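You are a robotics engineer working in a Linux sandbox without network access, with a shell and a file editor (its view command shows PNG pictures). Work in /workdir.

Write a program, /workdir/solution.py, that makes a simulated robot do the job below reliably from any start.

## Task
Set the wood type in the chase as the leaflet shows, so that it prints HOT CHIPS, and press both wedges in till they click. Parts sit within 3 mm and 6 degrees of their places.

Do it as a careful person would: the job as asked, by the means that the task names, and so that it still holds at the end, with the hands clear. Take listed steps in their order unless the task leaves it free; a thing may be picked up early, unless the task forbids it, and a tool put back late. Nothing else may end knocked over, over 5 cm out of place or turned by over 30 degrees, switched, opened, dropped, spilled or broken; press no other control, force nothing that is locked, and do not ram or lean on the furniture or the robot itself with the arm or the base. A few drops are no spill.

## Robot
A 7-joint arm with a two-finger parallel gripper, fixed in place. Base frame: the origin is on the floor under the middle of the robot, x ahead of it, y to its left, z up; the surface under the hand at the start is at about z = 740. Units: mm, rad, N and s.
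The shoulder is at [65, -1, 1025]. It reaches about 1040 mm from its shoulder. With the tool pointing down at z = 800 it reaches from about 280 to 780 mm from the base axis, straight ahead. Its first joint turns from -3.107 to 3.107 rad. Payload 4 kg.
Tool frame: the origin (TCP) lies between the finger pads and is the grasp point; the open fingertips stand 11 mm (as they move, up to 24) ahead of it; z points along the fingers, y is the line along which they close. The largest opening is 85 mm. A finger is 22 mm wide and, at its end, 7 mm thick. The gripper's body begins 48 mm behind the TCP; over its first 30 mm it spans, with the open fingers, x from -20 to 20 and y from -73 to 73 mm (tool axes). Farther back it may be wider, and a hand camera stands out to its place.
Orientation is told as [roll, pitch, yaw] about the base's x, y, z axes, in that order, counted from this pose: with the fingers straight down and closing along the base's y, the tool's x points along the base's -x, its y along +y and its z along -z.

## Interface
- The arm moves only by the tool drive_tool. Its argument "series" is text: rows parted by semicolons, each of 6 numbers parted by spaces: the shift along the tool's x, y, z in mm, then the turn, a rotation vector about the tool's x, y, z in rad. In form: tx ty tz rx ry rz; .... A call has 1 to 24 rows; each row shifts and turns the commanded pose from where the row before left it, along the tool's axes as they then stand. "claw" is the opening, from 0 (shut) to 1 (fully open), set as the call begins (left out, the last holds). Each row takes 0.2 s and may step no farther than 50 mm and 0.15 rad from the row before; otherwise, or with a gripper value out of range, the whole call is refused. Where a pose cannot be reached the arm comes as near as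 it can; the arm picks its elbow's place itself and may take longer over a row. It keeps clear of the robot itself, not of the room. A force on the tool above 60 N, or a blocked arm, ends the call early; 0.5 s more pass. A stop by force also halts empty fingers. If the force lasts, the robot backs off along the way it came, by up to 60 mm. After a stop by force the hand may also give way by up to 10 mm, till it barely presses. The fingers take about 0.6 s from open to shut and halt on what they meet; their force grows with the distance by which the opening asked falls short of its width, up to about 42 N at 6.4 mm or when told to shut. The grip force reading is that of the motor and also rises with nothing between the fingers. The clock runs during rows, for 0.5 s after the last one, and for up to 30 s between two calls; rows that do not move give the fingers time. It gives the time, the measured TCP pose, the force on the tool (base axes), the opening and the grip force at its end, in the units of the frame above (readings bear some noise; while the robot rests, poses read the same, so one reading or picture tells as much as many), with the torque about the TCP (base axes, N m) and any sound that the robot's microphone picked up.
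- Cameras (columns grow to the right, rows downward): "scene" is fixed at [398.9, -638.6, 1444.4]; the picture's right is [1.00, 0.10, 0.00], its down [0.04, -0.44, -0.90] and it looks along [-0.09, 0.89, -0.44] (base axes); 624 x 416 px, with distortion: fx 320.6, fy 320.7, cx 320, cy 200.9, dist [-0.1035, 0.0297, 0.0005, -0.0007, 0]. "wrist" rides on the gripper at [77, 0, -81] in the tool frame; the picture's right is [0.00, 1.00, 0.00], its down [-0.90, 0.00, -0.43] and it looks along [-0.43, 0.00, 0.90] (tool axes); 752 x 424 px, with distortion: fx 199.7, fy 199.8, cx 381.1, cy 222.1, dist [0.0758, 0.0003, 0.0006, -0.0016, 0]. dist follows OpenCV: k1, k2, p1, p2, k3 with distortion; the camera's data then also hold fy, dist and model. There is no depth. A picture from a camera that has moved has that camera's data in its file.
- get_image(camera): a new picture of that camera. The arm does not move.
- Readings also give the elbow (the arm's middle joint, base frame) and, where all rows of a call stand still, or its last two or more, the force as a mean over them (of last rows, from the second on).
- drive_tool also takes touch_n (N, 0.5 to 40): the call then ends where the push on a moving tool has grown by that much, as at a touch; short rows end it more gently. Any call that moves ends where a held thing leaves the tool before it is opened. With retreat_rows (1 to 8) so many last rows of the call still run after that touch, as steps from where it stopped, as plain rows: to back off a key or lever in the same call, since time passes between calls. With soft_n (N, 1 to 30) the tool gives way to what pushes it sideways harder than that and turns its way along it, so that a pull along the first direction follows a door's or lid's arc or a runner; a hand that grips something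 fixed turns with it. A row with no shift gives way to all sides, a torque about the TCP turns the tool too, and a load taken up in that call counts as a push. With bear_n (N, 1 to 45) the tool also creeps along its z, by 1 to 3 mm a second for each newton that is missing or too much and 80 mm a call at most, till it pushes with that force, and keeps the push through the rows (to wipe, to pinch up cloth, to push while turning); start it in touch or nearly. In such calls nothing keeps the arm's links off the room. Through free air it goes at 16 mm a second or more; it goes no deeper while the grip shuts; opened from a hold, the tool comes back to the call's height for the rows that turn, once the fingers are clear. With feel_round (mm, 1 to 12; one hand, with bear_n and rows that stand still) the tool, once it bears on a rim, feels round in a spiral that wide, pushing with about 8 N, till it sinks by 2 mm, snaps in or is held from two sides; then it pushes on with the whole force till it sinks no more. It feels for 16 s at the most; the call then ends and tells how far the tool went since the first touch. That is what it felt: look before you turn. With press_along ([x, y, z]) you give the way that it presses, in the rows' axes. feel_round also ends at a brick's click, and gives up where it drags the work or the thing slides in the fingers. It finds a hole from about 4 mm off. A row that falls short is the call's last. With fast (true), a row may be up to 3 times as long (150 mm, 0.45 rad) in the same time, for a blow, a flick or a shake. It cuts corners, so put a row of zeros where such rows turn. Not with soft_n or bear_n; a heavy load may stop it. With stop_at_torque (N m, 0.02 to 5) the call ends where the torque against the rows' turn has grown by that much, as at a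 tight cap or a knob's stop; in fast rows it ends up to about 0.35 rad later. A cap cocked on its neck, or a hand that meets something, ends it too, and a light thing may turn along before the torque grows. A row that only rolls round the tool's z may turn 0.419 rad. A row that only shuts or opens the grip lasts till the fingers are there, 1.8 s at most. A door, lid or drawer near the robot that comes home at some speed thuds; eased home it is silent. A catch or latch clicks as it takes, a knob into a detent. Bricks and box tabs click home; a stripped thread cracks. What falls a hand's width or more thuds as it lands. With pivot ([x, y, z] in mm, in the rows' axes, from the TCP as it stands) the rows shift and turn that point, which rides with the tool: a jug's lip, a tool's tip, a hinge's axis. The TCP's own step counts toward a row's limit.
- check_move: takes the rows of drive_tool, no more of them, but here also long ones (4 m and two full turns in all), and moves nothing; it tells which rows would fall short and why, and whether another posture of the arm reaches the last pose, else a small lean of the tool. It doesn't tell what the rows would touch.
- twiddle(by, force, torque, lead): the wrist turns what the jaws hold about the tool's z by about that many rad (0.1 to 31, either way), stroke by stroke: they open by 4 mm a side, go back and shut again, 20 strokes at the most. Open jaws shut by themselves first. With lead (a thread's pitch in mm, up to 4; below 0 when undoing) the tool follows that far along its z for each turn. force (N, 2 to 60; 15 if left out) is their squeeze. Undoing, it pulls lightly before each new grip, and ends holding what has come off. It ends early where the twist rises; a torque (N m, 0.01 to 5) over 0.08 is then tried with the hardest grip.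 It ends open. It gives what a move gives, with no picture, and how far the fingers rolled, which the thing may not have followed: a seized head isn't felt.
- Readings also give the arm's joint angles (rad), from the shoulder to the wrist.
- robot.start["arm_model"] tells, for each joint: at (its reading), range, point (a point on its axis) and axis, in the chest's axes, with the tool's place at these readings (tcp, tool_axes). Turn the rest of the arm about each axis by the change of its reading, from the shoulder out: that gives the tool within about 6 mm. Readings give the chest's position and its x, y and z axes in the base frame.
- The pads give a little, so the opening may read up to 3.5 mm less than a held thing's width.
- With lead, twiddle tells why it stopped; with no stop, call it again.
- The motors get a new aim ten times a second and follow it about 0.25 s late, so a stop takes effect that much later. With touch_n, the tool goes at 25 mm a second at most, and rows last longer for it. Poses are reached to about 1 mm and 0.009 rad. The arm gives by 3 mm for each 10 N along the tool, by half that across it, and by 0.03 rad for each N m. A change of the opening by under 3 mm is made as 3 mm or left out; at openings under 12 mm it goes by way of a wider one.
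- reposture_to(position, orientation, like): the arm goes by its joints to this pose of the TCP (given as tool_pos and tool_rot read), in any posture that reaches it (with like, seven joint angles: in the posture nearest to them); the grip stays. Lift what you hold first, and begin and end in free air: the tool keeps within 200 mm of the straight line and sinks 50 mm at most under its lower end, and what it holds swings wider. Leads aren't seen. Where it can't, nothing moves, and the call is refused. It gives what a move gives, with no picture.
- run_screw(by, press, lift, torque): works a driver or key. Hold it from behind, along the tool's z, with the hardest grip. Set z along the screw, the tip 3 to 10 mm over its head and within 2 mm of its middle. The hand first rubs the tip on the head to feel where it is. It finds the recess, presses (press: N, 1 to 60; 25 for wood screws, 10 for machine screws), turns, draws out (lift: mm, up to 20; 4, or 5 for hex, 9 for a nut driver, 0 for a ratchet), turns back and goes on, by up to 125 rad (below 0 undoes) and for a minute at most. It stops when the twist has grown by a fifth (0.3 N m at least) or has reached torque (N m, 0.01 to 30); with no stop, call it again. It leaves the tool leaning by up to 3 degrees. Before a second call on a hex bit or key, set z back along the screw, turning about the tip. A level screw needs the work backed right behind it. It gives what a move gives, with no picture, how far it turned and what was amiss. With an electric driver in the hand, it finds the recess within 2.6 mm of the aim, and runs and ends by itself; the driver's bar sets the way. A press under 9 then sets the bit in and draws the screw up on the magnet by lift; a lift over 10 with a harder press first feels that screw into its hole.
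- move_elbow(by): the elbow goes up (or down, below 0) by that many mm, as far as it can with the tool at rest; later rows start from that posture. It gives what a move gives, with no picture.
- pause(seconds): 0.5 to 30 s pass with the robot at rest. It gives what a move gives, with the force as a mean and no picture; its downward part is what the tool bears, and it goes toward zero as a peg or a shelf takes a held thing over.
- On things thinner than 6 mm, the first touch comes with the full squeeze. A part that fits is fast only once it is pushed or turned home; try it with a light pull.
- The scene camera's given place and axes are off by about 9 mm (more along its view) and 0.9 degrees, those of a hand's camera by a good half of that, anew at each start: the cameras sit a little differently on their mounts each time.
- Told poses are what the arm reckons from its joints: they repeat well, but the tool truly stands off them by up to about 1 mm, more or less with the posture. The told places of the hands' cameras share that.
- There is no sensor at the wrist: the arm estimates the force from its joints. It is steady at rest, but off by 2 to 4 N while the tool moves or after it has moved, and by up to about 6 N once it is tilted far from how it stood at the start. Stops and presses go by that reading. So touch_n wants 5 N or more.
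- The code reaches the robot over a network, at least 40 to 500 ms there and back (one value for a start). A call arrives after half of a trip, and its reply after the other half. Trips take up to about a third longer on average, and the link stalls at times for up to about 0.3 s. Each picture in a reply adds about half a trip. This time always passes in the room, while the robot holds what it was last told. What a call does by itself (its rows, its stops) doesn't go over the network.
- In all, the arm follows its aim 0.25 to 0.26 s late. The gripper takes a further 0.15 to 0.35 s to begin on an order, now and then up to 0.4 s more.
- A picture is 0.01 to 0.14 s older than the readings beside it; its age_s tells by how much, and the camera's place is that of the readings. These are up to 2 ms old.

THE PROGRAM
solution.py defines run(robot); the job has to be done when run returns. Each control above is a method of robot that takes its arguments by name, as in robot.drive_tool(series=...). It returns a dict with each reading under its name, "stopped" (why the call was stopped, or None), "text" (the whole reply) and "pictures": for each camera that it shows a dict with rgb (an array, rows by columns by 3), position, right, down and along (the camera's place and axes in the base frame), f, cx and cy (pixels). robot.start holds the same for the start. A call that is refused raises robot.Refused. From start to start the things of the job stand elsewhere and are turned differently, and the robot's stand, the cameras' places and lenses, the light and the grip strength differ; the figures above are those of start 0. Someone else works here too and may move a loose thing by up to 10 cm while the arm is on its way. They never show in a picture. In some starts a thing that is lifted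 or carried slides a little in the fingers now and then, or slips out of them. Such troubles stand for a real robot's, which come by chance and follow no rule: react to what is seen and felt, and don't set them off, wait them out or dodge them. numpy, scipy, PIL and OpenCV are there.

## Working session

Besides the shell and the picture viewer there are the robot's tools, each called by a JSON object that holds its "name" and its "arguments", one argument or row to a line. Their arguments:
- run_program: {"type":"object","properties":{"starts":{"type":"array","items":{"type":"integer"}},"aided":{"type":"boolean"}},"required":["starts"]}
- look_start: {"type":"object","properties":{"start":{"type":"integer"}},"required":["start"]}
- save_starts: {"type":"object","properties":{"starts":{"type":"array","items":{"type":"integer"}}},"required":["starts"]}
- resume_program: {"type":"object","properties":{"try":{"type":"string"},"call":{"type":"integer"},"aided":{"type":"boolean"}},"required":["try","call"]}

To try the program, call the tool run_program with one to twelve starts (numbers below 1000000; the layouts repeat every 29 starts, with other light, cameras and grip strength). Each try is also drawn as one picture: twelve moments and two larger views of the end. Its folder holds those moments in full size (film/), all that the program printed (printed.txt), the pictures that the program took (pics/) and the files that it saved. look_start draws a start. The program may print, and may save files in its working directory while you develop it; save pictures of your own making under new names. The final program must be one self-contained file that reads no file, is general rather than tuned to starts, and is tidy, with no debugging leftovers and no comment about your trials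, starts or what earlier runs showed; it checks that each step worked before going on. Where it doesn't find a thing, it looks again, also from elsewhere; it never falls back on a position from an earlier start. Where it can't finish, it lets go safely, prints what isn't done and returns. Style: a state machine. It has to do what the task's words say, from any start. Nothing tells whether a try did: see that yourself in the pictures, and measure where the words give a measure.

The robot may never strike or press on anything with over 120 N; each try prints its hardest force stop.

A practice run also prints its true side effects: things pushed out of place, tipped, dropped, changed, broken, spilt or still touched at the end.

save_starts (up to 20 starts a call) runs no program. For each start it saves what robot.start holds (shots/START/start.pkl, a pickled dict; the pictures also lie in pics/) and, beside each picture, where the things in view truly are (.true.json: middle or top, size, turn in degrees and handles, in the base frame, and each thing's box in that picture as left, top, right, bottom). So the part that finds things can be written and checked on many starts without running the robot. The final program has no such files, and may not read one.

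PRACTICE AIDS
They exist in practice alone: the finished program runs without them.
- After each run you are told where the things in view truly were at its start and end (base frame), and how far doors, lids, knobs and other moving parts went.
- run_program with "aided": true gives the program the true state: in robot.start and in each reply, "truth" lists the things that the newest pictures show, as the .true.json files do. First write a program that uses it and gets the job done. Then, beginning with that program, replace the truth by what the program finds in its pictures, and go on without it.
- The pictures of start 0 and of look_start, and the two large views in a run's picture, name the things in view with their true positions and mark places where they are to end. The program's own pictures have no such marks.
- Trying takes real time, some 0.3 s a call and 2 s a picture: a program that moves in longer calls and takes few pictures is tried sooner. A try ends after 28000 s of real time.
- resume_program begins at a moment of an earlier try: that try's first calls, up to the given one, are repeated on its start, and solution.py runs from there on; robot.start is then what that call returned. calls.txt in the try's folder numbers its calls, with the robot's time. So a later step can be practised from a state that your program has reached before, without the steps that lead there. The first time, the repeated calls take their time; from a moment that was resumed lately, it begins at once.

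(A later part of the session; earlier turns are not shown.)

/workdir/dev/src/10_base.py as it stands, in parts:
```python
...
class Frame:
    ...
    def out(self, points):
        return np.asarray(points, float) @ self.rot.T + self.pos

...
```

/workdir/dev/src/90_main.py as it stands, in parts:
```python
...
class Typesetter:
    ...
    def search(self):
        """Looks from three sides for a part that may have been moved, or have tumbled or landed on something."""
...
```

```bash
cd /workdir; cat > dev/brief.py <<'E'
import sys,glob,re
for d in sorted(glob.glob(f'/workdir/runs/{sys.argv[1]}*')):
    L=open(d+'/log.txt').read().split('\n'); print('==',d.split('/')[-1]); out=[]; cpu=0
    for l in L:
        w=l.split()
        if l.startswith(' plan'):
            m=re.search(r'plan (.*?) (upright|side|other side|end|other end|head) (\w+) pitch (\S+) score (\S+).*room (\S+)',l)
            out.append(f"{m[1].replace('large ','').replace('small ','s').replace(' ','')[:5]}:{m[3][:2]}"+(f"/p{m[4]}" if m[3]=='shift' else '')+f"/{m[5][1:]}"+(f"/r{m[6]}" if float(m[6])<3 else ''))
        elif l.startswith(' slide'): out.append(f's{w[1]},{w[2]}')
        elif l.startswith(' set'): out.append('='+re.findall(r'-?\d+\.\d*',l)[0]+' |')
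        elif l.startswith(' leaflet'): out.append(l+'\n')
        elif l.startswith(('TROUBLE',' found','Trace')): out.append('\n  !!'+l[:150]+'\n')
        elif l.startswith(' review'): out.append('\n  R '+' '.join(re.findall(r'\((-?[\d.]+),',l))+' '+l[l.rfind('['):]+'\n')
        elif l.startswith('ADJUST'): out.append('ADJ')
        elif l.startswith(' cpu'): cpu+=float(w[1])
        elif 'heard' in l: out.append(re.search(r"'heard': ?'(.*?)'",l)[1])
    print(' '.join(out),'cpu',round(cpu))
E
python3 dev/brief.py 010
```

```text
== 010_start10
 leaflet [-12. 150.   0.] -45.7 0.86 suspects [[267.0, 219.0]]
 pictu:in/.82 s-2.9,-0.4 =0. | sT:in/.77 s-1.1,-1.9 =0.2 | sO:sh/p0.6/.65 sO:in/.73 s-0.6,-0.2 =0.8 | sH:sh/p-0.15/.75 sH:in/.76 s-4.2,-0.6 =0.7 | 
  R -0.2 0.1 0.9 0.5 []
 short:ti/.96 short:in/.97 s-1.3,-0.0 
  !!TROUBLE the short wedge does not go down into the channel
 
  !! found ('short wedge', 'upright', array([   0.3, -138.5,   17. ]), np.float32(1.0), np.float64(0.0))
 
  R -0.1 0.3 0.3 -0.2 []
 short:in/.97 s-0.0,0.5 =-1.1 | snap S:in/.95 s-2.4,4.1 =-0.3 | P:in/.8 s2.5,-0.8 =0.6 | I:in/.88 s-1.3,-3.7 =0.4 | H:in/.89 s-3.1,1.4 =0.8 | C:sh/p-0.15/.77 C:in/.93 s-0.8,-1.1 =0.8 | 
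  R -0.5 0.0 -0.0 -0.2 -0.4 -0.4 0.2 0.1 0.7 1.1 []
 longw:sh/p0/.97 
  !!TROUBLE the arm was stopped on its way (stopped in row 8: the held thing left the tool; the commanded pose is now the measured one)
 
  !! found ('long wedge', 'other side', array([-137.4, -109.2,    8. ]), np.float32(1.0), np.float64(0.0))
 
  R -0.2 0.4 0.3 0.1 -0.2 0.0 0.4 0.3 1.0 1.3 []
 longw:ti/.97 longw:in/.96 s-1.1,-0.5 =-0.9 | snap 
  R -0.4 0.3 0.2 -0.1 -0.4 -0.1 0.3 0.3 0.4 0.3 -0.2 []
 cpu 49
== 010_start12
 leaflet [  2. 142.   0.] -46.8 0.87 suspects [[285.0, 106.0], [266.0, 218.0], [208.0, 224.0], [196.0, 271.0]]
 pictu:in/.84 s-2.3,0.2 =0.2 | sT:in/.8 s-1.5,-1.5 =1.1 | sO:in/.77 s-0.8,-1.1 =0.4 | sH:in/.76 s-0.8,-0.6 =0.8 | 
  R 0.2 0.9 1.0 1.4 []
 short:sh/p0.15/.92/r2.7 short:ti/.97 
  !!TROUBLE the arm was stopped on its way (stopped in row 13: the held thing left the tool; the commanded pose is now the measured one)
 
  !! found ('short wedge', 'other side', array([   7.2, -140.9,    8. ]), np.float32(1.0), np.float64(0.0))
 
  R -0.0 0.7 0.8 1.2 []
 short:sh/p0/.93 short:ti/.96 short:in/.99 s-0.6,1.0 =-1.3 | snap S:in/.94 s-1.6,-0.5 =0.9 | P:sh/p-0.3/.88 P:in/.89 s3.8,-1.5 =1.5 | ADJ =-0. | I:sh/p0.3/.83 I:in/.92 s2.3,-2.8 =-0.1 | H:sh/p0.9/.87 H:in/.89 
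  !!TROUBLE the arm was stopped on its way (stopped in row 3: the held thing left the tool; the commanded pose is now the measured one)
 
  !!TROUBLE the large H has slipped out
 
  !! found ('large H', 'upright', array([ -18.1, -158.4,   11.4]), np.float32(0.83), np.float64(0.0))
 
  R -0.0 0.4 0.2 -0.1 -0.7 -0.0 -0.8 0.5 []
 H:in/.89 s-1.9,-1.5 =1.5 | ADJ =-1.1 | C:in/.86 s-2.1,-0.0 =0.4 | 
  R 0.1 0.5 0.3 -0.0 -0.6 -0.1 -0.8 -1.1 -1.1 0.4 []
 longw:sh/p0/.96 longw:ti/.98 
  !!TROUBLE the arm was stopped on its way (stopped in row 20: the held thing left the tool; the commanded pose is now the measured one)
 
  !!TROUBLE the long wedge has slipped out
 
  !! found ('long wedge', 'side', array([  62.9, -185.8,    8. ]), np.float32(1.0), np.float64(0.0))
 
  R 0.0 0.3 0.3 -0.1 -0.7 -0.1 -0.9 -1.2 -1.2 0.4 []
 longw:ti/.87 longw:in/.99 s-0.9,0.5 =-1. | snap 
  R 0.0 0.3 0.2 -0.2 -0.8 -0.1 -0.9 -1.2 -1.2 0.2 -0.6 []
 cpu 67
== 010_start14
 leaflet [  0. 156.   0.] -41.0 0.86 suspects [[267.0, 219.0]]
 pictu:in/.79 s-2.1,0.1 =0.4 | sT:in/.78 
  !!TROUBLE the small T is not in the grip as it should be
 
  R 0.1 []
 sT:in/.78 s-2.1,-1.6 =-0.4 | sO:in/.74 s-0.5,-0.8 =-0.8 | sH:in/.7 s-0.7,-0.1 =-0.1 | 
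  R -0.3 -0.6 -0.6 -0.1 []
 short:ti/.95 short:in/.97 s1.6,-0.3 =-1.4 | snap S:in/.94 s-0.4,-0.0 =0.2 | P:in/.87 s-2.0,0.2 =0.4 | I:in/.82 s-1.1,-2.7 =-1.4 | H:in/.8 s-1.0,0.4 =-1. | C:in/.86 s1.9,0.0 =0.6 | 
  R -0.5 -0.9 -0.9 -0.9 -0.7 -0.2 -0.9 -0.8 -1.0 0.6 []
 longw:ti/.98 longw:in/.95 s-0.3,0.4 =-1.2 | snap 
  R -0.3 -0.7 -0.8 -0.7 -0.6 -0.1 -0.7 -0.8 -0.9 0.4 -0.6 []
 cpu 37
== 010_start25
 leaflet [-96. 166.   0.] -41.0 0.86 suspects [[266.0, 220.0]]
 pictu:in/.83 s3.0,1.3 =1.4 | ADJ =-0.1 | sT:sh/p0.15/.74 sT:in/.78 s0.7,-1.5 =-0.5 | sO:sh/p-0.3/.77 sO:in/.75 s0.7,1.2 =-0.1 | sH:in/.74 s-0.9,-0.9 =1.7 | ADJ =0.5 | 
  R -0.4 -0.7 0.2 0.9 []
 short:sh/p0/.95 short:ti/.97 short:in/.97 s0.2,0.1 =-0.7 | snap S:in/.88 s1.9,6.2 =-0.2 | P:in/.88 s1.7,0.7 =0.2 | I:sh/p0.3/.88 I:in/.93 s0.8,-2.9 =-0.8 | H:sh/p0.15/.85 H:in/.91 s1.9,-0.8 =-0.6 | C:in/.93 
  !!TROUBLE the arm was stopped on its way (stopped in row 2: the held thing left the tool; the commanded pose is now the measured one)
 
  !!TROUBLE the arm was stopped on its way (stopped in row 1: the held thing left the tool; the commanded pose is now the measured one)
 
  !! found ('large C', 'upright', array([ 157.5, -195.9,   11.4]), np.float32(0.59), np.float64(0.0))
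 
  R -0.4 -0.7 0.3 0.4 -0.4 -0.3 -0.7 0.2 -0.1 []
 C:in/.94 s0.9,4.3 =-1.8 | ADJ =0.8 | 
  R -0.2 -0.6 0.4 0.5 -0.4 -0.0 -0.6 -0.3 -0.6 1.1 []
 longw:sh/p0/.97 longw:ti/.98 longw:in/.98 s0.3,0.0 =-1. | snap 
  R -0.2 -0.5 0.5 0.4 -0.4 -0.0 -0.5 -0.4 -0.7 0.5 -0.5 []
 cpu 41
```

```bash
cd /workdir/dev; wc -l src/*.py; cat src/90_main.py
```

```text
   94 src/10_base.py
  106 src/20_arm.py
   82 src/30_view.py
   77 src/40_chase.py
   40 src/45_leaflet.py
  100 src/50_shapes.py
  309 src/60_recog.py
  180 src/70_plan.py
  473 src/90_main.py
 1461 total


class State(Enum):
    FIND_CHASE = auto()
    CALIBRATE = auto()
    SURVEY = auto()
    CHOOSE = auto()
    LOCATE = auto()
    SEARCH = auto()
    PICK = auto()
    SET_DOWN = auto()
    INSERT = auto()
    CHECK = auto()
    ADJUST = auto()
    PRESS = auto()
    REVIEW = auto()
    RECOVER = auto()
    GIVE_UP = auto()
    LEAVE = auto()
    DONE = auto()


class Typesetter:
    """The state machine. Each state is a method of its name, which gives the next state."""

    CARRY_HEIGHT = 50.0
    MOST_VISITS = {State.FIND_CHASE: 3, State.SURVEY: 3, State.PRESS: 3, State.ADJUST: 5, State.RECOVER: 10}

    def __init__(self, robot):
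        self.robot = robot
        self.arm = Arm(robot)
        self.mount_error = np.zeros(6)
        self.chase = self.leaflet = None
        self.sightings = []    # what the pictures showed of loose parts
        self.loose = {}        # the best of these, by kind
        self.placed = {}       # the parts in the chase, by kind
        self.done = set()      # the kinds that were seen in their places
        self.clicked = set()   # the wedges that were heard to click
        self.failed = []       # tool poses at which the hand met something
        self.suspects = []     # places with something that may be a tumbled part
        self.kind = None       # the kind that the current step of the leaflet sets
        self.plan = None       # the grasp to make next
        self.grasp = None      # the grasp by which a part is held
        self.sought = None     # a kind to search for, and a place to begin
        self.found = None      # the part that the latest search found
        self.reviewed = True   # whether the chase was looked over since it last changed
        self.upset = False     # whether something has gone wrong since then
        self.visits = Counter()

    def run(self):
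        state = State.FIND_CHASE
        while state is not State.DONE:
            self.visits[state, self.kind] += 1
            if self.visits[state, self.kind] > self.MOST_VISITS.get(state, 25):
                state = State.GIVE_UP
            try:
                state = getattr(self, state.name.lower())()
            except (Trouble, self.robot.Refused) as trouble:
                print(f"{state.name}: {trouble}")
                state = {State.GIVE_UP: State.LEAVE, State.LEAVE: State.DONE}.get(state, State.RECOVER)
        left = [kind.name for kind in KINDS if not self.is_finished(kind)]
        print("Not done: " + ", ".join(left) if left else "The type is set and both wedges have clicked.")

    # Seeing

    @property
    def table(self):
        return self.chase.pos[2]

    def is_finished(self, kind):
        return kind in self.done and (kind in self.clicked or not kind.is_wedge)

    def look(self):
        picture = self.robot.get_image(camera="wrist")["pictures"]["wrist"]
        return View(picture, self.arm.pose, self.arm.opening, self.mount_error)

    def remember(self, sightings):
        self.sightings, self.loose = sightings, sort_out(sightings)

    def forget(self, part):
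        """Drops the sightings of a part's kind, and those at its place."""
        self.remember([other for other in self.sightings if other.kind is not part.kind and not overlap(part, other)])

    def observe(self, view, around, radius):
        """The loose parts that a view shows around a place. The nearer and the less hidden, the more weight they get."""
        view.hide(self.leaflet.out(SHEET_POINTS))
        aside = [*self.placed.values(), *(part for part in self.loose.values() if not part.is_usual(self.table))]
        for part in aside:
            view.hide(part.corners)
        kinds = [kind for kind in KINDS if all(part.kind is not kind for part in aside)]
        found = [part for part in recognise(view, self.table, around, radius, kinds) if part.score > 0.42]
        for part in found:
            part.weight = (part.score * (1 + view.shows(part.pose.out(part.kind.core))) / 2
                           - np.linalg.norm(part.middle - view.camera.pos) / 1000)
        return found

    def look_at_held(self):
        """Takes the held part's place in the hand anew from a picture, as it may have slid."""
        self.check_hold()
        view, kind = self.look(), self.grasp.part.kind
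        expected = Part(kind, view.tool * self.grasp.held, 1.0)
        across = view.tool.rot[:, 1]
        freedoms = np.array([[*np.cross(across, UP), 0, 0, 0], [0, 0, 0, *across]])
        seen = Part(kind, refine([close_patch(view, expected)], kind, expected.pose, freedoms)[0], 1.0)
        self.seen_held = view.tool.inverse() * seen.pose
        if np.linalg.norm(seen.middle - expected.middle) > 6 or seen.pose.angle_to(expected.pose) * kind.width > 5:
            raise Trouble(f"the {kind.name} has slid in the fingers")
        self.grasp.held = view.tool.inverse() * expected.pose.shifted(seen.middle - expected.middle)

    def look_in_chase(self, view, kind):
        """Fits a set part to a view. Gives how far it is from its place, or None if it isn't seen in its channel."""
        last = self.placed[kind].pose
        start = Part(kind, Frame.flat([*last.pos[:2], self.table + FLOOR], last.yaw), 1.0)
        patch = close_patch(view, start)
        pose, _ = refine([patch], kind, start.pose, ON_LEVEL, margin=1.0, top_only=True)
        part = Part(kind, pose, patch.agreement(kind, pose, -1.0, top_only=True))
        along, across, _ = self.chase.into(pose.pos) - place_of(kind)[1].pos
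        turned = (pose.yaw - self.chase.yaw + 1) % (PI if kind.symmetric else 2 * PI) - 1
        if part.score < 0.2 or abs(across) > 2.2 or abs(turned) > 0.09:
            return None
        self.placed[kind] = part
        return abs(along)

    # Moving

    def at_chase(self, x, y, z, yaw=0.0, pitch=0.0):
        return tool_frame(self.chase.out([x, y, z]), self.chase.yaw + yaw, pitch)

    def over_place(self, kind, height):
        """The tool pose over a part's place, heading along the channel the way that is nearer."""
        x, y, _ = place_of(kind)[1].pos
        return self.at_chase(x, y, height, PI * np.round(wrap(tool_angles(self.arm.aim)[2] - self.chase.yaw) / PI))

    def planner(self):
        return Planner(self.arm, self.chase, self.leaflet, self.loose, self.placed, self.failed)

    def raised(self, tool):
        """The pose over a tool pose at which the hand, and what it holds, pass over the parts."""
        points = np.vstack([box_points((-11, 11), (-45, 45), (0, 24), 100), HAND_BODY])
        if self.grasp:
            points = np.vstack([points, self.grasp.held.out(self.grasp.part.kind.box)])
        tops = [part.corners[:, 2].max() + 8 for part in self.loose.values()]
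        return tool.shifted(UP * max(max(tops + [self.table + self.CARRY_HEIGHT]) - tool.out(points)[:, 2].min(), 0))

    def go_to(self, goal, **options):
        """Goes up, across and down to a pose, turning only well in front of the leaflet."""
        arm = self.arm
        start, end = self.raised(arm.aim), self.raised(goal)
        if np.linalg.norm(goal.pos - arm.aim.pos) < 15 and goal.angle_to(arm.aim) < 0.2:
            return arm.travel(goal, **options)
        if start.pos[2] > arm.aim.pos[2] + 3:
            arm.travel(start, step=25)
        route = [end]
        if start.angle_to(end) > 0.2 or np.linalg.norm(start.pos - end.pos) > 60:
            gates = [pose.shifted(self.leaflet.rot[:, 1] * min(-85 - self.leaflet.into(pose.pos)[1], 0)) for pose in (start, end)]
            if max(pose.rot[2, 2] for pose in gates) > -0.97 and start.angle_to(end) > 0.2:
                height = max(start.pos[2], end.pos[2], self.table + 105)
                gates = [gate.shifted(UP * (height - gate.pos[2])) for gate in gates]
                middle = self.chase.into((gates[0].pos + gates[1].pos) / 2)
                hub = self.chase.out([np.clip(middle[0], -150, 150), np.clip(middle[1], -100, -40), middle[2]])
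                gates[1:1] = [tool_frame(hub, tool_angles(gate)[2]) for gate in gates]
            route = gates + route
        arm.travel(*route, **options)
        if end.pos[2] > goal.pos[2] + 0.1:
            arm.travel(goal, step=20)

    def check_hold(self):
        if abs(self.arm.opening - self.grasp.width) > (3 if self.grasp.part.is_usual(self.table) else 7):
            raise Trouble(f"the {self.grasp.part.kind.name} is not in the grip as it should be")

    def release(self, opening):
        self.arm.set_opening(opening)
        self.grasp = None
        self.arm.travel(self.arm.aim.shifted(UP * Grasp.HOVER), step=15)

    def in_channel(self, x, y, z, tilt=0.0):
        """The tool pose that puts the held part's near bottom edge at a place, y counted from the near wall."""
        kind = self.grasp.part.kind
        edge = Frame([x, place_of(kind)[0][0] + y, z], turn("x", tilt))
        return self.chase * edge * Frame([0, kind.depth / 2, 0]) * self.grasp.held.inverse()

    def face_up_the_chase(self):
        """A part that looks the same both ways is taken to stand the way that saves turning."""
        grasp = self.grasp
        if grasp.part.kind.symmetric and abs(wrap(tool_angles(self.in_channel(0, 0, 0))[2] - grasp.yaw)) > PI / 2:
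            grasp.held = grasp.held * Frame.flat([0, 0, 0], PI)

    def leave_in_chase(self):
        kind = self.grasp.part.kind
        self.check_hold()
        self.placed[kind] = Part(kind, self.arm.pose * self.grasp.held, 1.0)
        self.reviewed = False
        self.release(self.grasp.width + 5)

    # The states

    def find_chase(self):
        arm = self.arm
        first = arm.bearing(arm.pose.pos)
        for swing in (None, 0, 0.6, -0.6, 1.2, -1.2)[self.visits[State.FIND_CHASE, None] - 1:]:
            if swing is not None:
                place = arm.shoulder * [1, 1, 0] + 430 * heading(first + swing) + (TABLE_GUESS + 320) * UP
                arm.travel(tool_frame(place, first + swing - 1.2), claw=1.0)
            score, self.chase = spot_chase(self.look(), TABLE_GUESS)
            if score > 0.55:
                return State.CALIBRATE
        raise Trouble("the chase is not in sight")

    def calibrate(self):
        """Views the chase from all sides, which fixes its place and the camera's place on the hand."""
        views, self.mount_error = [], np.zeros(6)
        self.arm.travel(self.at_chase(0, -30, 300, 0.5), claw=1.0)
        for stand in ((0, -20, 200, 0.5), (0, 0, 100, 0.9), (0, 0, 100, 0), (-60, -10, 95, 0), (50, 0, 110, 0, 0.4),
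                      (0, 0, 100, -PI / 2), (-90, -30, 150, -PI / 2), (90, -30, 150, -PI / 2),
                      (0, 0, 100, -PI), (60, -10, 95, -PI), (30, 0, 130, -PI, -0.35)):
            self.arm.travel(self.at_chase(*stand))
            views.append(self.look())
            if len(views) == 1:
                self.chase = spot_chase(views[0], TABLE_GUESS)[1]
            if len(views) in (1, 3, 6, 11):
                self.chase, self.mount_error, shares = fit_chase(views, self.chase, self.mount_error, (8, 5, 3, 2))
                if np.median(shares) < 0.5:
                    raise Trouble("the chase's edges don't match")
        return State.SURVEY

    def survey(self):
        """Looks over the whole work area for the leaflet and the loose parts."""
        stands = [(x, -80, 190, -PI / 2, 0) for x in (-270, -90, 90, 270)]
        stands += [(x, 20, 190, -PI / 2, 0.5) for x in (270, 90, -90, -270)]
        middles = self.chase.out([[x, 110 if pitch else -90, 0] for x, _, _, _, pitch in stands])
        views = []
        for stand in stands:
            (self.go_to if self.leaflet else self.arm.travel)(self.at_chase(*stand), claw=1.0)
            views.append(self.look())
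        if not self.leaflet:
            leaflet, score = spot_leaflet(views[5:7], self.chase)
            self.leaflet_score = score
            self.leaflet = leaflet
        self.remember([])
        self.remember([part for view, middle in zip(views, middles) for part in self.observe(view, middle, 180)])
        self.suspects = [self.chase.pos]
        for view, middle in zip(views, middles):
            for part in self.loose.values():
                view.hide(part.corners)
            self.suspects += [place for place, _, _ in blobs(view, self.table, middle, 180)
                              if all(np.linalg.norm(place - other) > 60 for other in self.suspects)]
        return State.CHOOSE

    def choose(self):
        """Takes up the leaflet's next step. The chase is looked over before a wedge, after a mishap and at the end."""
        kind = next((kind for kind in KINDS if not self.is_finished(kind)), None)
        if not self.reviewed and (self.upset or kind is None or kind.is_wedge and kind not in self.placed):
            return State.REVIEW
        if kind is None:
            return State.LEAVE
        self.kind = kind
        if kind not in self.placed:
            return State.LOCATE
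        return State.PRESS if kind in self.done else State.CHECK

    def locate(self):
        """Plans a grasp and looks from just above it, till the plan fits what the look shows."""
        fresh = []
        for _ in range(6):
            if self.kind not in self.loose:
                if not self.suspects:
                    return State.SURVEY
                self.sought = (self.kind, self.suspects.pop())
                return State.SEARCH
            self.plan = self.planner().grasp_for(self.kind)
            part, above = self.plan.part, self.plan.above
            if part is not self.found and not part.is_usual(self.table):
                break
            if (part in fresh and part.score > 0.55
                    and np.linalg.norm(above.pos - self.arm.aim.pos) < 12 and above.angle_to(self.arm.aim) < 0.2):
                return State.PICK
            self.go_to(above, claw=min(self.plan.opening + 12, FULL_OPENING) / FULL_OPENING)
            if not part.is_usual(self.table):
                return State.PICK
            view = self.look()
            fresh = self.observe(view, part.middle, 105)
            self.remember(fresh + [old for old in self.sightings if np.linalg.norm(old.middle - part.middle) > 90
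                                   or old is not part and view.shows(old.pose.out(old.kind.core)) < 0.8])
            if part.kind not in self.loose:
                break
        self.sought = (part.kind, part.middle)
        return State.SEARCH

    def search(self):
        """Looks from three sides for a part that may have been moved, or have tumbled or landed on something."""
        kind, place = self.sought
        self.remember([part for part in self.sightings if part.kind is not kind])
        planner, inward, views = self.planner(), self.arm.bearing(place) + PI, []
        for yaw in inward + np.array([2.0, 0.0, -2.0]):
            stands = [tool_frame([*place[:2], self.table + 125] - 30 * heading(yaw) + back * heading(inward), yaw)
                      for back in range(0, 201, 40)]
            for stand in stands:
                if self.arm.reaches(stand, 0.05) and planner.gaps(stand.out(HAND_BODY), kind).min() > 10:
                    self.go_to(stand, claw=1.0)
                    views.append(self.look())
                    views[-1].hide(self.leaflet.out(SHEET_POINTS))
                    break
        known = [*self.placed.values(), *self.loose.values()]
        part = find_anywhere(views, kind, known, place, self.table) if len(views) > 1 else None
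        if part and part.score > 0.45:
            if part.lies_flat(self.table):
                level = Part(kind, Frame(part.pose.pos, part.levelled() @ part.pose.rot), part.score)
                shift = (part.middle - level.middle) * [1, 1, 0] + UP * (self.table - level.corners[:, 2].min())
                part = Part(kind, level.pose.shifted(shift), part.score)
            part.weight = 2.0
            self.found = part
            self.remember(self.sightings + [part])
        return State.CHOOSE

    def pick(self):
        arm, grasp = self.arm, self.plan
        self.found = None
        arm.travel(grasp.tool.shifted(UP * 30), claw=grasp.opening / FULL_OPENING, step=6)
        if not arm.move(grasp.tool, step=5, touch_n=10):
            self.failed.append(grasp.tool)
            raise Trouble(f"the fingers met something on their way to the {grasp.part.kind.name}")
        arm.set_opening(0)
        across = arm.pose.rot[:, 1]
        grasp.held = arm.pose.inverse() * grasp.part.pose.shifted(across * (across @ (arm.pose.pos - grasp.part.middle)))
        self.grasp = grasp
        try:
            self.check_hold()
        except Trouble:
            self.release(grasp.opening)
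            raise
        self.forget(grasp.part)
        self.placed.pop(grasp.part.kind, None)
        return {"insert": State.INSERT, "adjust": State.ADJUST}.get(grasp.purpose, State.SET_DOWN)

    def set_down(self):
        """Sets the held part on a free place, tipped by a quarter turn if it was taken for that."""
        arm, grasp = self.arm, self.grasp
        tool = self.planner().free_place(grasp)
        self.go_to(tool.shifted(UP * 40))
        arm.move(tool.shifted(UP * 6), step=5, touch_n=8) and arm.move(tool.shifted(-UP * 4), step=1.2, touch_n=6)
        if arm.opening < 8:
            raise Trouble(f"the {grasp.part.kind.name} has slipped out")
        if arm.pose.pos[2] > tool.pos[2] + 12:
            self.failed.append(tool)
            raise Trouble("the place on the table isn't free")
        part = Part(grasp.part.kind, tool * grasp.held, 1.0)
        self.release(grasp.opening)
        self.remember(self.sightings + [part])
        if grasp.part.is_usual(self.table) and not self.upset:
            return State.LOCATE
        self.sought = (part.kind, part.middle)
        return State.SEARCH

    def insert(self):
        """Enters a block with its near edge first, rights it at the wall and slides it to its place.

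        A wedge finds its way by its taper."""
        arm, kind, at = self.arm, self.kind, self.in_channel
        x = place_of(kind)[1].pos[0]
        self.face_up_the_chase()
        if kind.is_wedge:
            self.go_to(at(x, 0.5, RIM + 18))
            self.look_at_held()
            clicks = arm.clicks
            arm.move(at(x, 0.5, FLOOR - 1), step=3, touch_n=12)
            if arm.clicks > clicks:
                self.clicked.add(kind)
        else:
            tilt, entry = 6.0 / kind.depth, x + 5
            self.go_to(at(entry, 2.7, RIM + 16, tilt))
            self.look_at_held()
            if not arm.move(at(entry, 2.7, RIM - 3.2, tilt), step=4, touch_n=10):
                raise Trouble(f"the {kind.name} met something on its way into the channel")
            arm.drive([at(entry, y, RIM - 3.2, tilt * share) for y, share in ((0, 1), (0, 0.7), (-0.2, 0.3), (-0.3, 0))])
            self.check_hold()
            arm.move(at(entry, 0.5, FLOOR + 1.8), step=2.5, touch_n=15)
        self.check_hold()
        if self.chase.into((arm.pose * self.grasp.held).pos)[2] > FLOOR + 6:
            raise Trouble(f"the {kind.name} does not go down into the channel")
        if not kind.is_wedge:
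            arm.move(at(x, 0.5, FLOOR + 1.2), step=2, touch_n=10)
        self.leave_in_chase()
        return State.CHECK

    def check(self):
        """Looks closely whether the current part sits in its place."""
        kind = self.kind
        stand = self.over_place(kind, 90)
        if np.linalg.norm(stand.pos - self.arm.aim.pos) > 15:
            self.go_to(stand, claw=(kind.depth + 5) / FULL_OPENING)
        off = self.look_in_chase(self.look(), kind)
        if off is None:
            self.sought, self.upset = (kind, self.placed.pop(kind).middle), True
            return State.SEARCH
        if off > (2.5 if kind.is_wedge or self.visits[State.ADJUST, kind] > 1 else 1.4) and kind not in self.clicked:
            self.plan = Grasp(self.placed[kind], "adjust", stand.rot[:, 1], 0.0, Grasp.CHASE_DEPTH)
            self.plan.opening = kind.depth + 6
            return State.PICK
        self.done.add(kind)
        return State.CHOOSE

    def adjust(self):
        """Slides the held part along its channel to its place."""
        x = place_of(self.kind)[1].pos[0]
        self.face_up_the_chase()
        now = self.chase.into((self.arm.aim * self.grasp.held).pos)[0]
        self.arm.move(self.in_channel(now, 0.5, FLOOR + 3), self.in_channel(x, 0.5, FLOOR + 3),
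                      self.in_channel(x, 0.5, FLOOR + 1), step=1.5, touch_n=12)
        self.leave_in_chase()
        return State.CHECK

    def press(self):
        """Presses the wedge with the shut fingertips, each time harder, till it clicks."""
        arm, kind = self.arm, self.kind
        top = FLOOR + kind.height + tip_reach(0)
        self.go_to(self.over_place(kind, top + 28), claw=0.0)
        clicks = arm.clicks
        arm.move(self.over_place(kind, top + 5), step=5, touch_n=10)
        for beyond in (14, 22, 30):
            if arm.clicks == clicks:
                arm.move(self.over_place(kind, top - beyond), step=2, touch_n=35)
        if arm.clicks > clicks:
            self.clicked.add(kind)
        self.reviewed = False
        arm.travel(self.over_place(kind, top + 30), step=10)
        if kind not in self.clicked:
            self.done.discard(kind)
            raise Trouble(f"the {kind.name} has not clicked")
        return State.CHOOSE

    def review(self):
        """Looks over all the set parts. Those that seem out of place are checked again."""
        if self.placed:
            self.go_to(self.at_chase(0, -45, 125, -PI / 2), claw=1.0)
            view = self.look()
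            for kind in list(self.placed):
                off = self.look_in_chase(view, kind)
                if off is None or off > 2:
                    self.done.discard(kind)
        self.reviewed, self.upset = True, False
        return State.CHOOSE

    def recover(self):
        """Lifts the hand clear. A part that is still held is set down, and one that has slipped out is searched for."""
        arm, grasp = self.arm, self.grasp
        if not self.leaflet:
            arm.travel(arm.aim.shifted(UP * max(TABLE_GUESS + 300 - arm.aim.pos[2], 0)))
            return State.FIND_CHASE
        self.reviewed, self.upset = False, True
        if grasp and arm.opening < 8:
            self.grasp, self.sought = None, (grasp.part.kind, arm.pose.out(UP * 20))
        arm.travel(self.raised(arm.aim), step=15)
        if self.grasp:
            grasp.purpose = "shift"
            return State.SET_DOWN
        return State.SEARCH if grasp else State.CHOOSE

    def give_up(self):
        """Lowers what is held till it rests on something, and lets go."""
        arm = self.arm
        if self.grasp:
            arm.move(arm.aim.shifted(UP * (self.table - arm.aim.pos[2])), step=3, touch_n=8)
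            self.release(self.grasp.opening)
        return State.LEAVE

    def leave(self):
        if self.leaflet:
            self.go_to(self.at_chase(0, -60, 200, -PI / 2), claw=1.0)
        return State.DONE


def run(robot):
    Typesetter(robot).run()
```

```bash
cd /workdir/dev; cat src/10_base.py src/20_arm.py src/30_view.py; cat build.sh hook_log.py brief.py
```

```text
"""Sets the wood type HOT CHIPS in the chase and locks both lines with their wedges."""
from collections import Counter
from enum import Enum, auto
from functools import cache

import cv2
import numpy as np
from scipy.ndimage import map_coordinates
from scipy.optimize import least_squares
from scipy.spatial.transform import Rotation

PI = np.pi
UP = np.array([0.0, 0.0, 1.0])
TOOL_DOWN = np.diag([-1.0, 1.0, -1.0])
TABLE_GUESS = 740.0
FULL_OPENING = 85.0

# The chase. Its frame: origin on the table under the middle of the channels,
# x along them to the right, y towards the narrow channel.
FLOOR, RIM = 8.0, 20.0
INNER_HALF_LENGTH = 83.0
OUTER_HALF = (97.0, 59.7)
PLATE_HALF = (113.0, 63.0)
NARROW, WIDE = (14.6, 45.6), (-45.6, 1.4)


class Trouble(Exception):
    """A step did not work."""


def wrap(angle):
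    return (angle + PI) % (2 * PI) - PI


def heading(yaw):
    return np.array([np.cos(yaw), np.sin(yaw), 0.0])


def turn(axis, angle):
    return Rotation.from_euler(axis, angle).as_matrix()


class Frame:
    """A place and three axes (the columns of rot)."""

    def __init__(self, pos, rot=None):
        self.pos = np.array(pos, float)
        self.rot = np.eye(3) if rot is None else np.array(rot, float)

    @classmethod
    def flat(cls, pos, yaw):
        return cls(pos, turn("z", yaw))

    @property
    def yaw(self):
        return np.arctan2(self.rot[1, 0], self.rot[0, 0])

    def out(self, points):
        return np.asarray(points, float) @ self.rot.T + self.pos

    def into(self, points):
        return (np.asarray(points, float) - self.pos) @ self.rot

    def __mul__(self, other):
        return Frame(self.out(other.pos), self.rot @ other.rot)

    def inverse(self):
        return Frame(-self.pos @ self.rot, self.rot.T)

    def shifted(self, by):
        return Frame(self.pos + by, self.rot)

    def nudged(self, by):
        """Moved by a shift (mm) and a turn (hundredths of a rad) along its own axes."""
        return self * Frame(by[:3], Rotation.from_rotvec(np.asarray(by[3:6]) / 100).as_matrix())

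    def angle_to(self, other):
        return Rotation.from_matrix(self.rot.T @ other.rot).magnitude()


def tool_frame(pos, yaw, pitch=0.0, roll=0.0):
    """A tool pose. The camera stands behind the heading yaw; a positive pitch raises it."""
    return Frame(pos, Rotation.from_euler("xyz", [roll, pitch, yaw]).as_matrix() @ TOOL_DOWN)


def tool_angles(frame):
    return Rotation.from_matrix(frame.rot @ TOOL_DOWN).as_euler("xyz")


def tip_reach(opening):
    """How far the fingertips stand ahead of the TCP."""
    sine = 0.656 - (FULL_OPENING - opening) / 114
    return 11 + 57 * (np.sqrt(1 - sine ** 2) - 0.755)


class Arm:
    """Drives the tool to poses given in the base frame."""

    UPPER_ARM, FOREARM, HAND = 420.0, 315.0, 310.0

    def __init__(self, robot):
        self.robot = robot
        self.reply = robot.start
        self.aim = self.pose
        self.arrivals = 1
        self.clicks = 0
        self.shoulder = np.array(robot.start["arm_model"]["point"][0]) + robot.start["chest position"]

    @property
    def pose(self):
        roll, pitch, yaw = self.reply["tool_rot"]
        return tool_frame(self.reply["tool_pos"], yaw, pitch, roll)

    @property
    def opening(self):
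        return self.reply["grip_width"]

    @property
    def force(self):
        return np.array(self.reply["force"])

    def bearing(self, pos):
        return np.arctan2(pos[1] - self.shoulder[1], pos[0] - self.shoulder[0])

    def wrist_angle(self, frame):
        """About where the last joint stands at a pose."""
        return wrap(PI + tool_angles(frame)[2] - self.bearing(frame.out(-UP * self.HAND)))

    def reaches(self, frame, spare=0.0):
        """Whether the arm, elbow up, takes a pose within the ranges of its joints, with an angle to spare."""
        wrist = frame.out(-UP * self.HAND)
        span = np.linalg.norm(wrist - self.shoulder)
        if not 290 + 100 * spare < span < 718 - 100 * spare:
            return False
        slope = np.arcsin((wrist - self.shoulder)[2] / span) - np.arccos(
            (span ** 2 + self.FOREARM ** 2 - self.UPPER_ARM ** 2) / (2 * span * self.FOREARM))
        x, y, z = (heading(self.bearing(wrist)) * np.cos(slope) + UP * np.sin(slope)) @ frame.rot
        return (0.3 + spare < np.arccos(z) < 1.9 - spare
                and max(abs(np.arctan2(y, x)), abs(self.wrist_angle(frame))) < 2.83 - spare)

    def path(self, start, goal, step, swing=0.14):
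        """Poses from start to goal, turning the way round that the last joint allows."""
        first, last = tool_angles(start), tool_angles(goal)
        change = wrap(last - first)
        if abs(change[2]) > 0.1 or np.linalg.norm(goal.pos - start.pos) > 50:
            now = self.reply["joint angles"][6] if start is self.aim else self.wrist_angle(start)
            wanted = self.wrist_angle(goal) - now + wrap(self.bearing(goal.pos) - self.bearing(start.pos))
            change[2] += 2 * PI * np.round((wanted - change[2]) / (2 * PI))
        count = int(np.ceil(max(np.linalg.norm(goal.pos - start.pos) / step, np.abs(change).sum() / swing, 1)))
        poses = []
        for share in np.arange(1, count + 1) / count:
            roll, pitch, yaw = first + change * share
            poses.append(tool_frame(start.pos + (goal.pos - start.pos) * share, yaw, pitch, roll))
        return poses

    def drive(self, poses, **options):
        """Runs through the poses, one a row. Tells whether it got to the end."""
        for first in range(0, len(poses), 24):
            chain = [self.aim] + poses[first:first + 24]
            steps = [before.inverse() * after for before, after in zip(chain, chain[1:])]
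            rows = [" ".join(f"{value:.5f}" for value in (*step.pos, *Rotation.from_matrix(step.rot).as_rotvec()))
                    for step in steps]
            self.reply = self.robot.drive_tool(series="; ".join(rows), **options)
            self.aim = chain[-1]
            self.clicks += any(sound in str(self.reply.get("heard")) for sound in ("snap", "click"))
            if self.reply["stopped"]:
                self.aim, self.arrivals = self.pose, 0
                return False
        return True

    def move(self, *goals, step=40.0, **options):
        """Goes through the goals in straight lines. Tells whether nothing stopped it."""
        poses = []
        for goal in goals:
            poses += self.path(poses[-1] if poses else self.aim, goal, step)
        return self.drive(poses, **options)

    def travel(self, *goals, step=40.0, **options):
        """A move through free air, which has to arrive."""
        if not self.move(*goals, step=step, **options):
            raise Trouble(f"the arm was stopped on its way ({self.reply['stopped']})")
        for _ in range(2):
            pose = self.pose
            far = np.linalg.norm(pose.pos - self.aim.pos) > 2 or pose.angle_to(self.aim) > 0.02
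            if far and self.arrivals and self.drive([self.aim] * 2):
                pose = self.pose
                far = np.linalg.norm(pose.pos - self.aim.pos) > 2 or pose.angle_to(self.aim) > 0.02
            # Rows count from the commanded pose, which a stop resets: the readings tell it anew.
            self.arrivals = 1 if far else min(self.arrivals + 1, 6)
            miss = self.aim.inverse() * pose
            self.aim = self.aim.nudged(np.r_[miss.pos, 100 * Rotation.from_matrix(miss.rot).as_rotvec()] / self.arrivals)
            if not far:
                return
            if np.linalg.norm(pose.pos - goals[-1].pos) > 25 or not self.move(goals[-1], step=step):
                break
        raise Trouble("the arm does not reach its pose")

    def set_opening(self, width):
        self.drive([self.aim], claw=float(np.clip(width / FULL_OPENING, 0, 1)))


class View:
    """One picture of the wrist camera, with the pose that it was taken from."""

    def __init__(self, picture, tool, opening, mount_error):
        self.rgb = np.asarray(picture["rgb"], np.float32) / 255
        self.grey = cv2.GaussianBlur(self.rgb.mean(2), (0, 0), 0.5)
        axes = np.array([picture["right"], picture["down"], picture["along"]], float).T
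        self.told = Frame(picture["position"], Rotation.from_matrix(axes).as_matrix())
        self.camera = self.told.nudged(mount_error)
        self.focal = np.array([picture["f"], picture.get("fy", picture["f"])])
        self.centre = np.array([picture["cx"], picture["cy"]])
        self.dist = np.array(picture.get("dist", np.zeros(5)), float)
        self.tool, self.opening = tool, opening
        self.clear = self.unhidden()
        colour_maps(self)

    def project(self, points, camera=None):
        local = (camera or self.camera).into(points)
        depth = np.maximum(local[..., 2], 1e-3)
        x, y = np.clip(local[..., 0] / depth, -3, 3), np.clip(local[..., 1] / depth, -3, 3)
        k1, k2, p1, p2, k3 = self.dist
        r2 = x * x + y * y
        gain = 1 + r2 * (k1 + r2 * (k2 + r2 * k3))
        bent = [x * gain + 2 * p1 * x * y + p2 * (r2 + 2 * x * x), y * gain + p1 * (r2 + 2 * y * y) + 2 * p2 * x * y]
        return np.stack(bent, -1) * self.focal + self.centre

    def unhidden(self):
        """1 where the hand does not hide the room."""
        mask = np.ones(self.grey.shape, np.uint8)
        tip, inner = tip_reach(self.opening), self.opening / 2
        for side in (-1, 1):
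            for half_x, (near, far), (low, high) in ((12, (inner - 1, inner + 9), (tip - 38, tip + 1)),
                                                     (13, (inner, inner + 16), (tip - 38, tip - 10)),
                                                     (20, (min(inner, 10), 75), (-60, tip - 40))):
                corners = [[x, side * y, z] for x in (-half_x, half_x) for y in (near, far) for z in (low, high)]
                outline = cv2.convexHull(self.project(self.tool.out(corners)).round().astype(np.int32))
                cv2.fillConvexPoly(mask, outline, 0)
        return mask

    def hide(self, points):
        """Leaves out whatever lies behind or within a body that has these points all over it."""
        points = points[self.camera.into(points)[:, 2] > 10]
        if len(points) > 2:
            cv2.fillConvexPoly(self.clear, cv2.convexHull(self.project(points).round().astype(np.int32)), 0)

    def shows(self, points):
        """The share of the points that are in plain view."""
        return self.sample(self.clear, points[None]).mean()

    def sample(self, image, points):
        """The image at points of the room (rows by columns by 3); 0 outside the picture."""
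        pixels = self.project(points).astype(np.float32)
        return cv2.remap(image, pixels[..., 0], pixels[..., 1], cv2.INTER_LINEAR)

    def find_edges(self, image, points, tangents, normals, reach):
        """Looks up to reach pixels across each model edge for the steepest rise along its normal.

        Gives the pixels found, the directions across, and the size of each rise (0: none)."""
        pixels = self.project(points)
        along = self.project(points + 0.5 * tangents) - pixels
        along /= np.linalg.norm(along, axis=1, keepdims=True) + 1e-9
        across = np.c_[-along[:, 1], along[:, 0]]
        across *= np.sign(((self.project(points + 0.5 * normals) - pixels) * across).sum(1))[:, None]
        steps = np.arange(-reach - 1, reach + 1.01, 0.25)
        grid = (pixels[:, None, None] + steps[:, None, None] * across[:, None, None]
                + np.arange(-1.5, 2)[:, None] * along[:, None, None])
        where = [grid[..., 1], grid[..., 0]]
        profile = map_coordinates(image, where, order=1).mean(2)
        seen = map_coordinates(self.clear, where, order=0).all((1, 2))
        rise = profile[:, 8:] - profile[:, :-8]
        best, peak = rise.argmax(1), rise.max(1)
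        weight = np.clip(rise - 0.6 * peak[:, None], 0, None) * (abs(np.arange(rise.shape[1]) - best[:, None]) < 8)
        offset = weight @ steps[4:-4] / (weight.sum(1) + 1e-9)
        return pixels + across * offset[:, None], across, peak * seen * (best > 0) * (best < rise.shape[1] - 1)


def plane_grid(frame, half_x, half_y, pitch):
    """Points on a frame's x-y plane: columns go along x, rows along y."""
    x, y = np.meshgrid(np.arange(-half_x, half_x + pitch / 2, pitch), np.arange(-half_y, half_y + pitch / 2, pitch))
    return frame.out(np.stack([x, y, np.zeros_like(x)], -1))

#!/bin/sh
cd /workdir; cat dev/src/*.py $1 > solution.py; python3 -m py_compile solution.py && python3 -m pyflakes solution.py 2>/dev/null; true


# ---- development hook
import json as _json, time as _time, traceback as _tb
_NAMES={'chip picture block':PICTURE,'small letter t block':SMALL_T,'small letter o block':SMALL_O,'small letter h block':SMALL_H,'large letter s block':LARGE_S,'large letter p block':LARGE_P,'large letter i block':LARGE_I,'large letter h block':LARGE_H,'large letter c block':LARGE_C,'short wedge':SHORT_WEDGE,'long wedge':LONG_WEDGE}
class _Robot:
    def __init__(s,r): s._r=r; s.start=r.start; s.Refused=r.Refused; s.n=0; s.job=None; s.truth=None
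    def __getattr__(s,name):
        def call(**k):
            rep=getattr(s._r,name)(**k); s.n+=1; j=s.job
            if name=='get_image':
                s.truth=rep.get('truth')
                _looks.write(_json.dumps(dict(n=s.n,state=j.state,kind=j.kind and j.kind.name,pos=j.arm.reply['tool_pos'],rot=j.arm.reply['tool_rot'],w=j.arm.opening,err=list(j.mount_error),chase=j.chase and [list(j.chase.pos),j.chase.yaw],leaflet=j.leaflet and [list(j.leaflet.pos),j.leaflet.yaw],held=j.grasp and [j.grasp.part.kind.name,j.grasp.held.pos.tolist(),j.grasp.held.rot.tolist()],truth=s.truth))+'\n'); _looks.flush()
            elif 'tool_pos' in rep:
                c=j.chase or Frame([0,0,0]); a=j.arm.aim; r=rep['tool_rot']
                extra={x:y for x,y in rep.items() if x not in('stopped','text','clock','tool_pos','tool_rot','force','wrist_torque','grip_width','finger_force','joint angles','elbow','chest position','chest axes','pictures','truth','mean force') and not x.startswith('joints allow')}
                tr=''
                kk=j.grasp.part.kind if j.grasp else j.kind
                for t in rep.get('truth') or []:
                    if _NAMES.get(t['name']) is kk and j.state in('pick','insert','set_down','press','adjust','recover','search'):
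                        r0=rep['tool_rot']; tf=tool_frame(rep['tool_pos'],r0[2],r0[1],r0[0])
                        tr=f" T{((np.array(t['centre'])-(tf*j.grasp.held).out(kk.middle))@c.rot if j.grasp else c.into(t['centre'])).round(1).tolist()}/{t['tilt']}"
                _log(f"  {s.n} t{rep['clock']:.0f} rows{k.get('series','').count(';')+1} {' '.join(f'{x[:2]}{y:.2g}' for x,y in k.items() if isinstance(y,(int,float)))} at{c.into(rep['tool_pos']).round(1).tolist()} miss{((rep['tool_pos']-a.pos)@c.rot).round(1).tolist()} rpy{np.degrees([r[0],r[1],wrap(r[2]-c.yaw)]).round(1).tolist()} F{(rep['force']@c.rot).round(1).tolist()} w{rep['grip_width']} j{np.round(rep['joint angles'],1)[[5,6]].tolist()} {tr} {rep['stopped'] or ''} {extra or ''}".replace(', ',','))
                _texts.write(f"--- {s.n}\n{rep['text']}\n"); _texts.flush()
            return rep
        return call
def _log(*a): print(*a,file=_f,flush=True)
def run(robot):
    global _f,_looks,_texts
    _f=open('log.txt','w'); _looks=open('looks.jsonl','w'); _texts=open('texts.txt','w')
    r=_Robot(robot); job=r.job=Typesetter(r); job.state=None
    def wrapstate(name):
        f=getattr(job,name)
        def g():
            job.state=name; _log(name.upper(),job.kind and job.kind.name); t=_time.process_time()
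            try: out=f()
            except Trouble as e: _log('TROUBLE',e); raise
            c=job.chase
            if name=='calibrate': _log(' chase',c.pos.round(2),np.degrees(c.yaw).round(2),job.mount_error.round(2))
            if name=='survey':
                _log(' leaflet',c.into(job.leaflet.pos).round(),np.degrees(job.leaflet.yaw).round(1),round(job.leaflet_score,2),'suspects',[c.into(x).round()[:2].tolist() for x in job.suspects[1:]])
                for p in job.loose.values(): _log('  ',p.kind.name,p.rest,c.into(p.middle).round()[:2],round(p.score,2),round(p.weight,2))
            if name=='locate' and out is State.PICK: p=job.plan; _log(' plan',p.part.kind.name,p.part.rest,p.purpose,'pitch',p.pitch,'score',round(p.part.score,2),c.into(p.part.middle).round(1),'room',round(job.planner().room(p.tool,p),1))
            if name=='check' and job.kind in job.placed: p=job.placed[job.kind]; _log(' set',(c.into(p.pose.pos)-place_of(p.kind)[1].pos).round(1),np.degrees(wrap(p.pose.yaw-c.yaw)).round(1),round(p.score,2))
            if name=='search': p=job.found; _log(' found',p and (p.kind.name,p.rest,c.into(p.middle).round(1),round(p.score,2),np.degrees(np.arccos(min(1,abs(p.pose.rot[2]).max()))).round()))
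            if name=='review': _log(' review',[(round(float(c.into(p.pose.pos)[0]-place_of(k)[1].pos[0]),1),round(float(p.score),2)) for k,p in job.placed.items()],[k.name for k in job.placed if k not in job.done])
            if _time.process_time()-t>3: _log(' cpu',round(_time.process_time()-t,1))
            return out
        setattr(job,name,g)
    for st in State:
        if st is not State.DONE: wrapstate(st.name.lower())
    sl=job.look_at_held
    def slide(*a):
        h=job.grasp.held; m=job.grasp.part.kind.middle; job.seen_held=h
        try: sl(*a)
        finally: s=job.seen_held; _log(' slide',(s.out(m)-h.out(m)).round(1)[0],np.degrees(Rotation.from_matrix(s.rot@h.rot.T).as_rotvec()).round(1)[1])
    job.look_at_held=slide
    try: job.run()
    except Exception: _log(_tb.format_exc()); raise
import sys,glob,re
for d in sorted(glob.glob(f'/workdir/runs/{sys.argv[1]}*')):
    L=open(d+'/log.txt').read().split('\n'); print('==',d.split('/')[-1]); out=[]; cpu=0
    for l in L:
        w=l.split()
        if l.startswith(' plan'):
            m=re.search(r'plan (.*?) (upright|side|other side|end|other end|head) (\w+) pitch (\S+) score (\S+).*room (\S+)',l)
            out.append(f"{m[1].replace('large ','').replace('small ','s').replace(' ','')[:5]}:{m[3][:2]}"+(f"/p{m[4]}" if m[3]=='shift' else '')+f"/{m[5][1:]}"+(f"/r{m[6]}" if float(m[6])<3 else ''))
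        elif l.startswith(' slide'): out.append(f's{w[1]},{w[2]}')
        elif l.startswith(' set'): out.append('='+re.findall(r'-?\d+\.\d*',l)[0]+' |')
        elif l.startswith(' leaflet'): out.append(l+'\n')
        elif l.startswith(('TROUBLE',' found','Trace')): out.append('\n  !!'+l[:150]+'\n')
        elif l.startswith(' review'): out.append('\n  R '+' '.join(re.findall(r'\((-?[\d.]+),',l))+' '+l[l.rfind('['):]+'\n')
        elif l.startswith('ADJUST'): out.append('ADJ')
        elif l.startswith(' cpu'): cpu+=float(w[1])
        elif 'heard' in l: out.append(re.search(r"'heard': ?'(.*?)'",l)[1])
    print(' '.join(out),'cpu',round(cpu))
```

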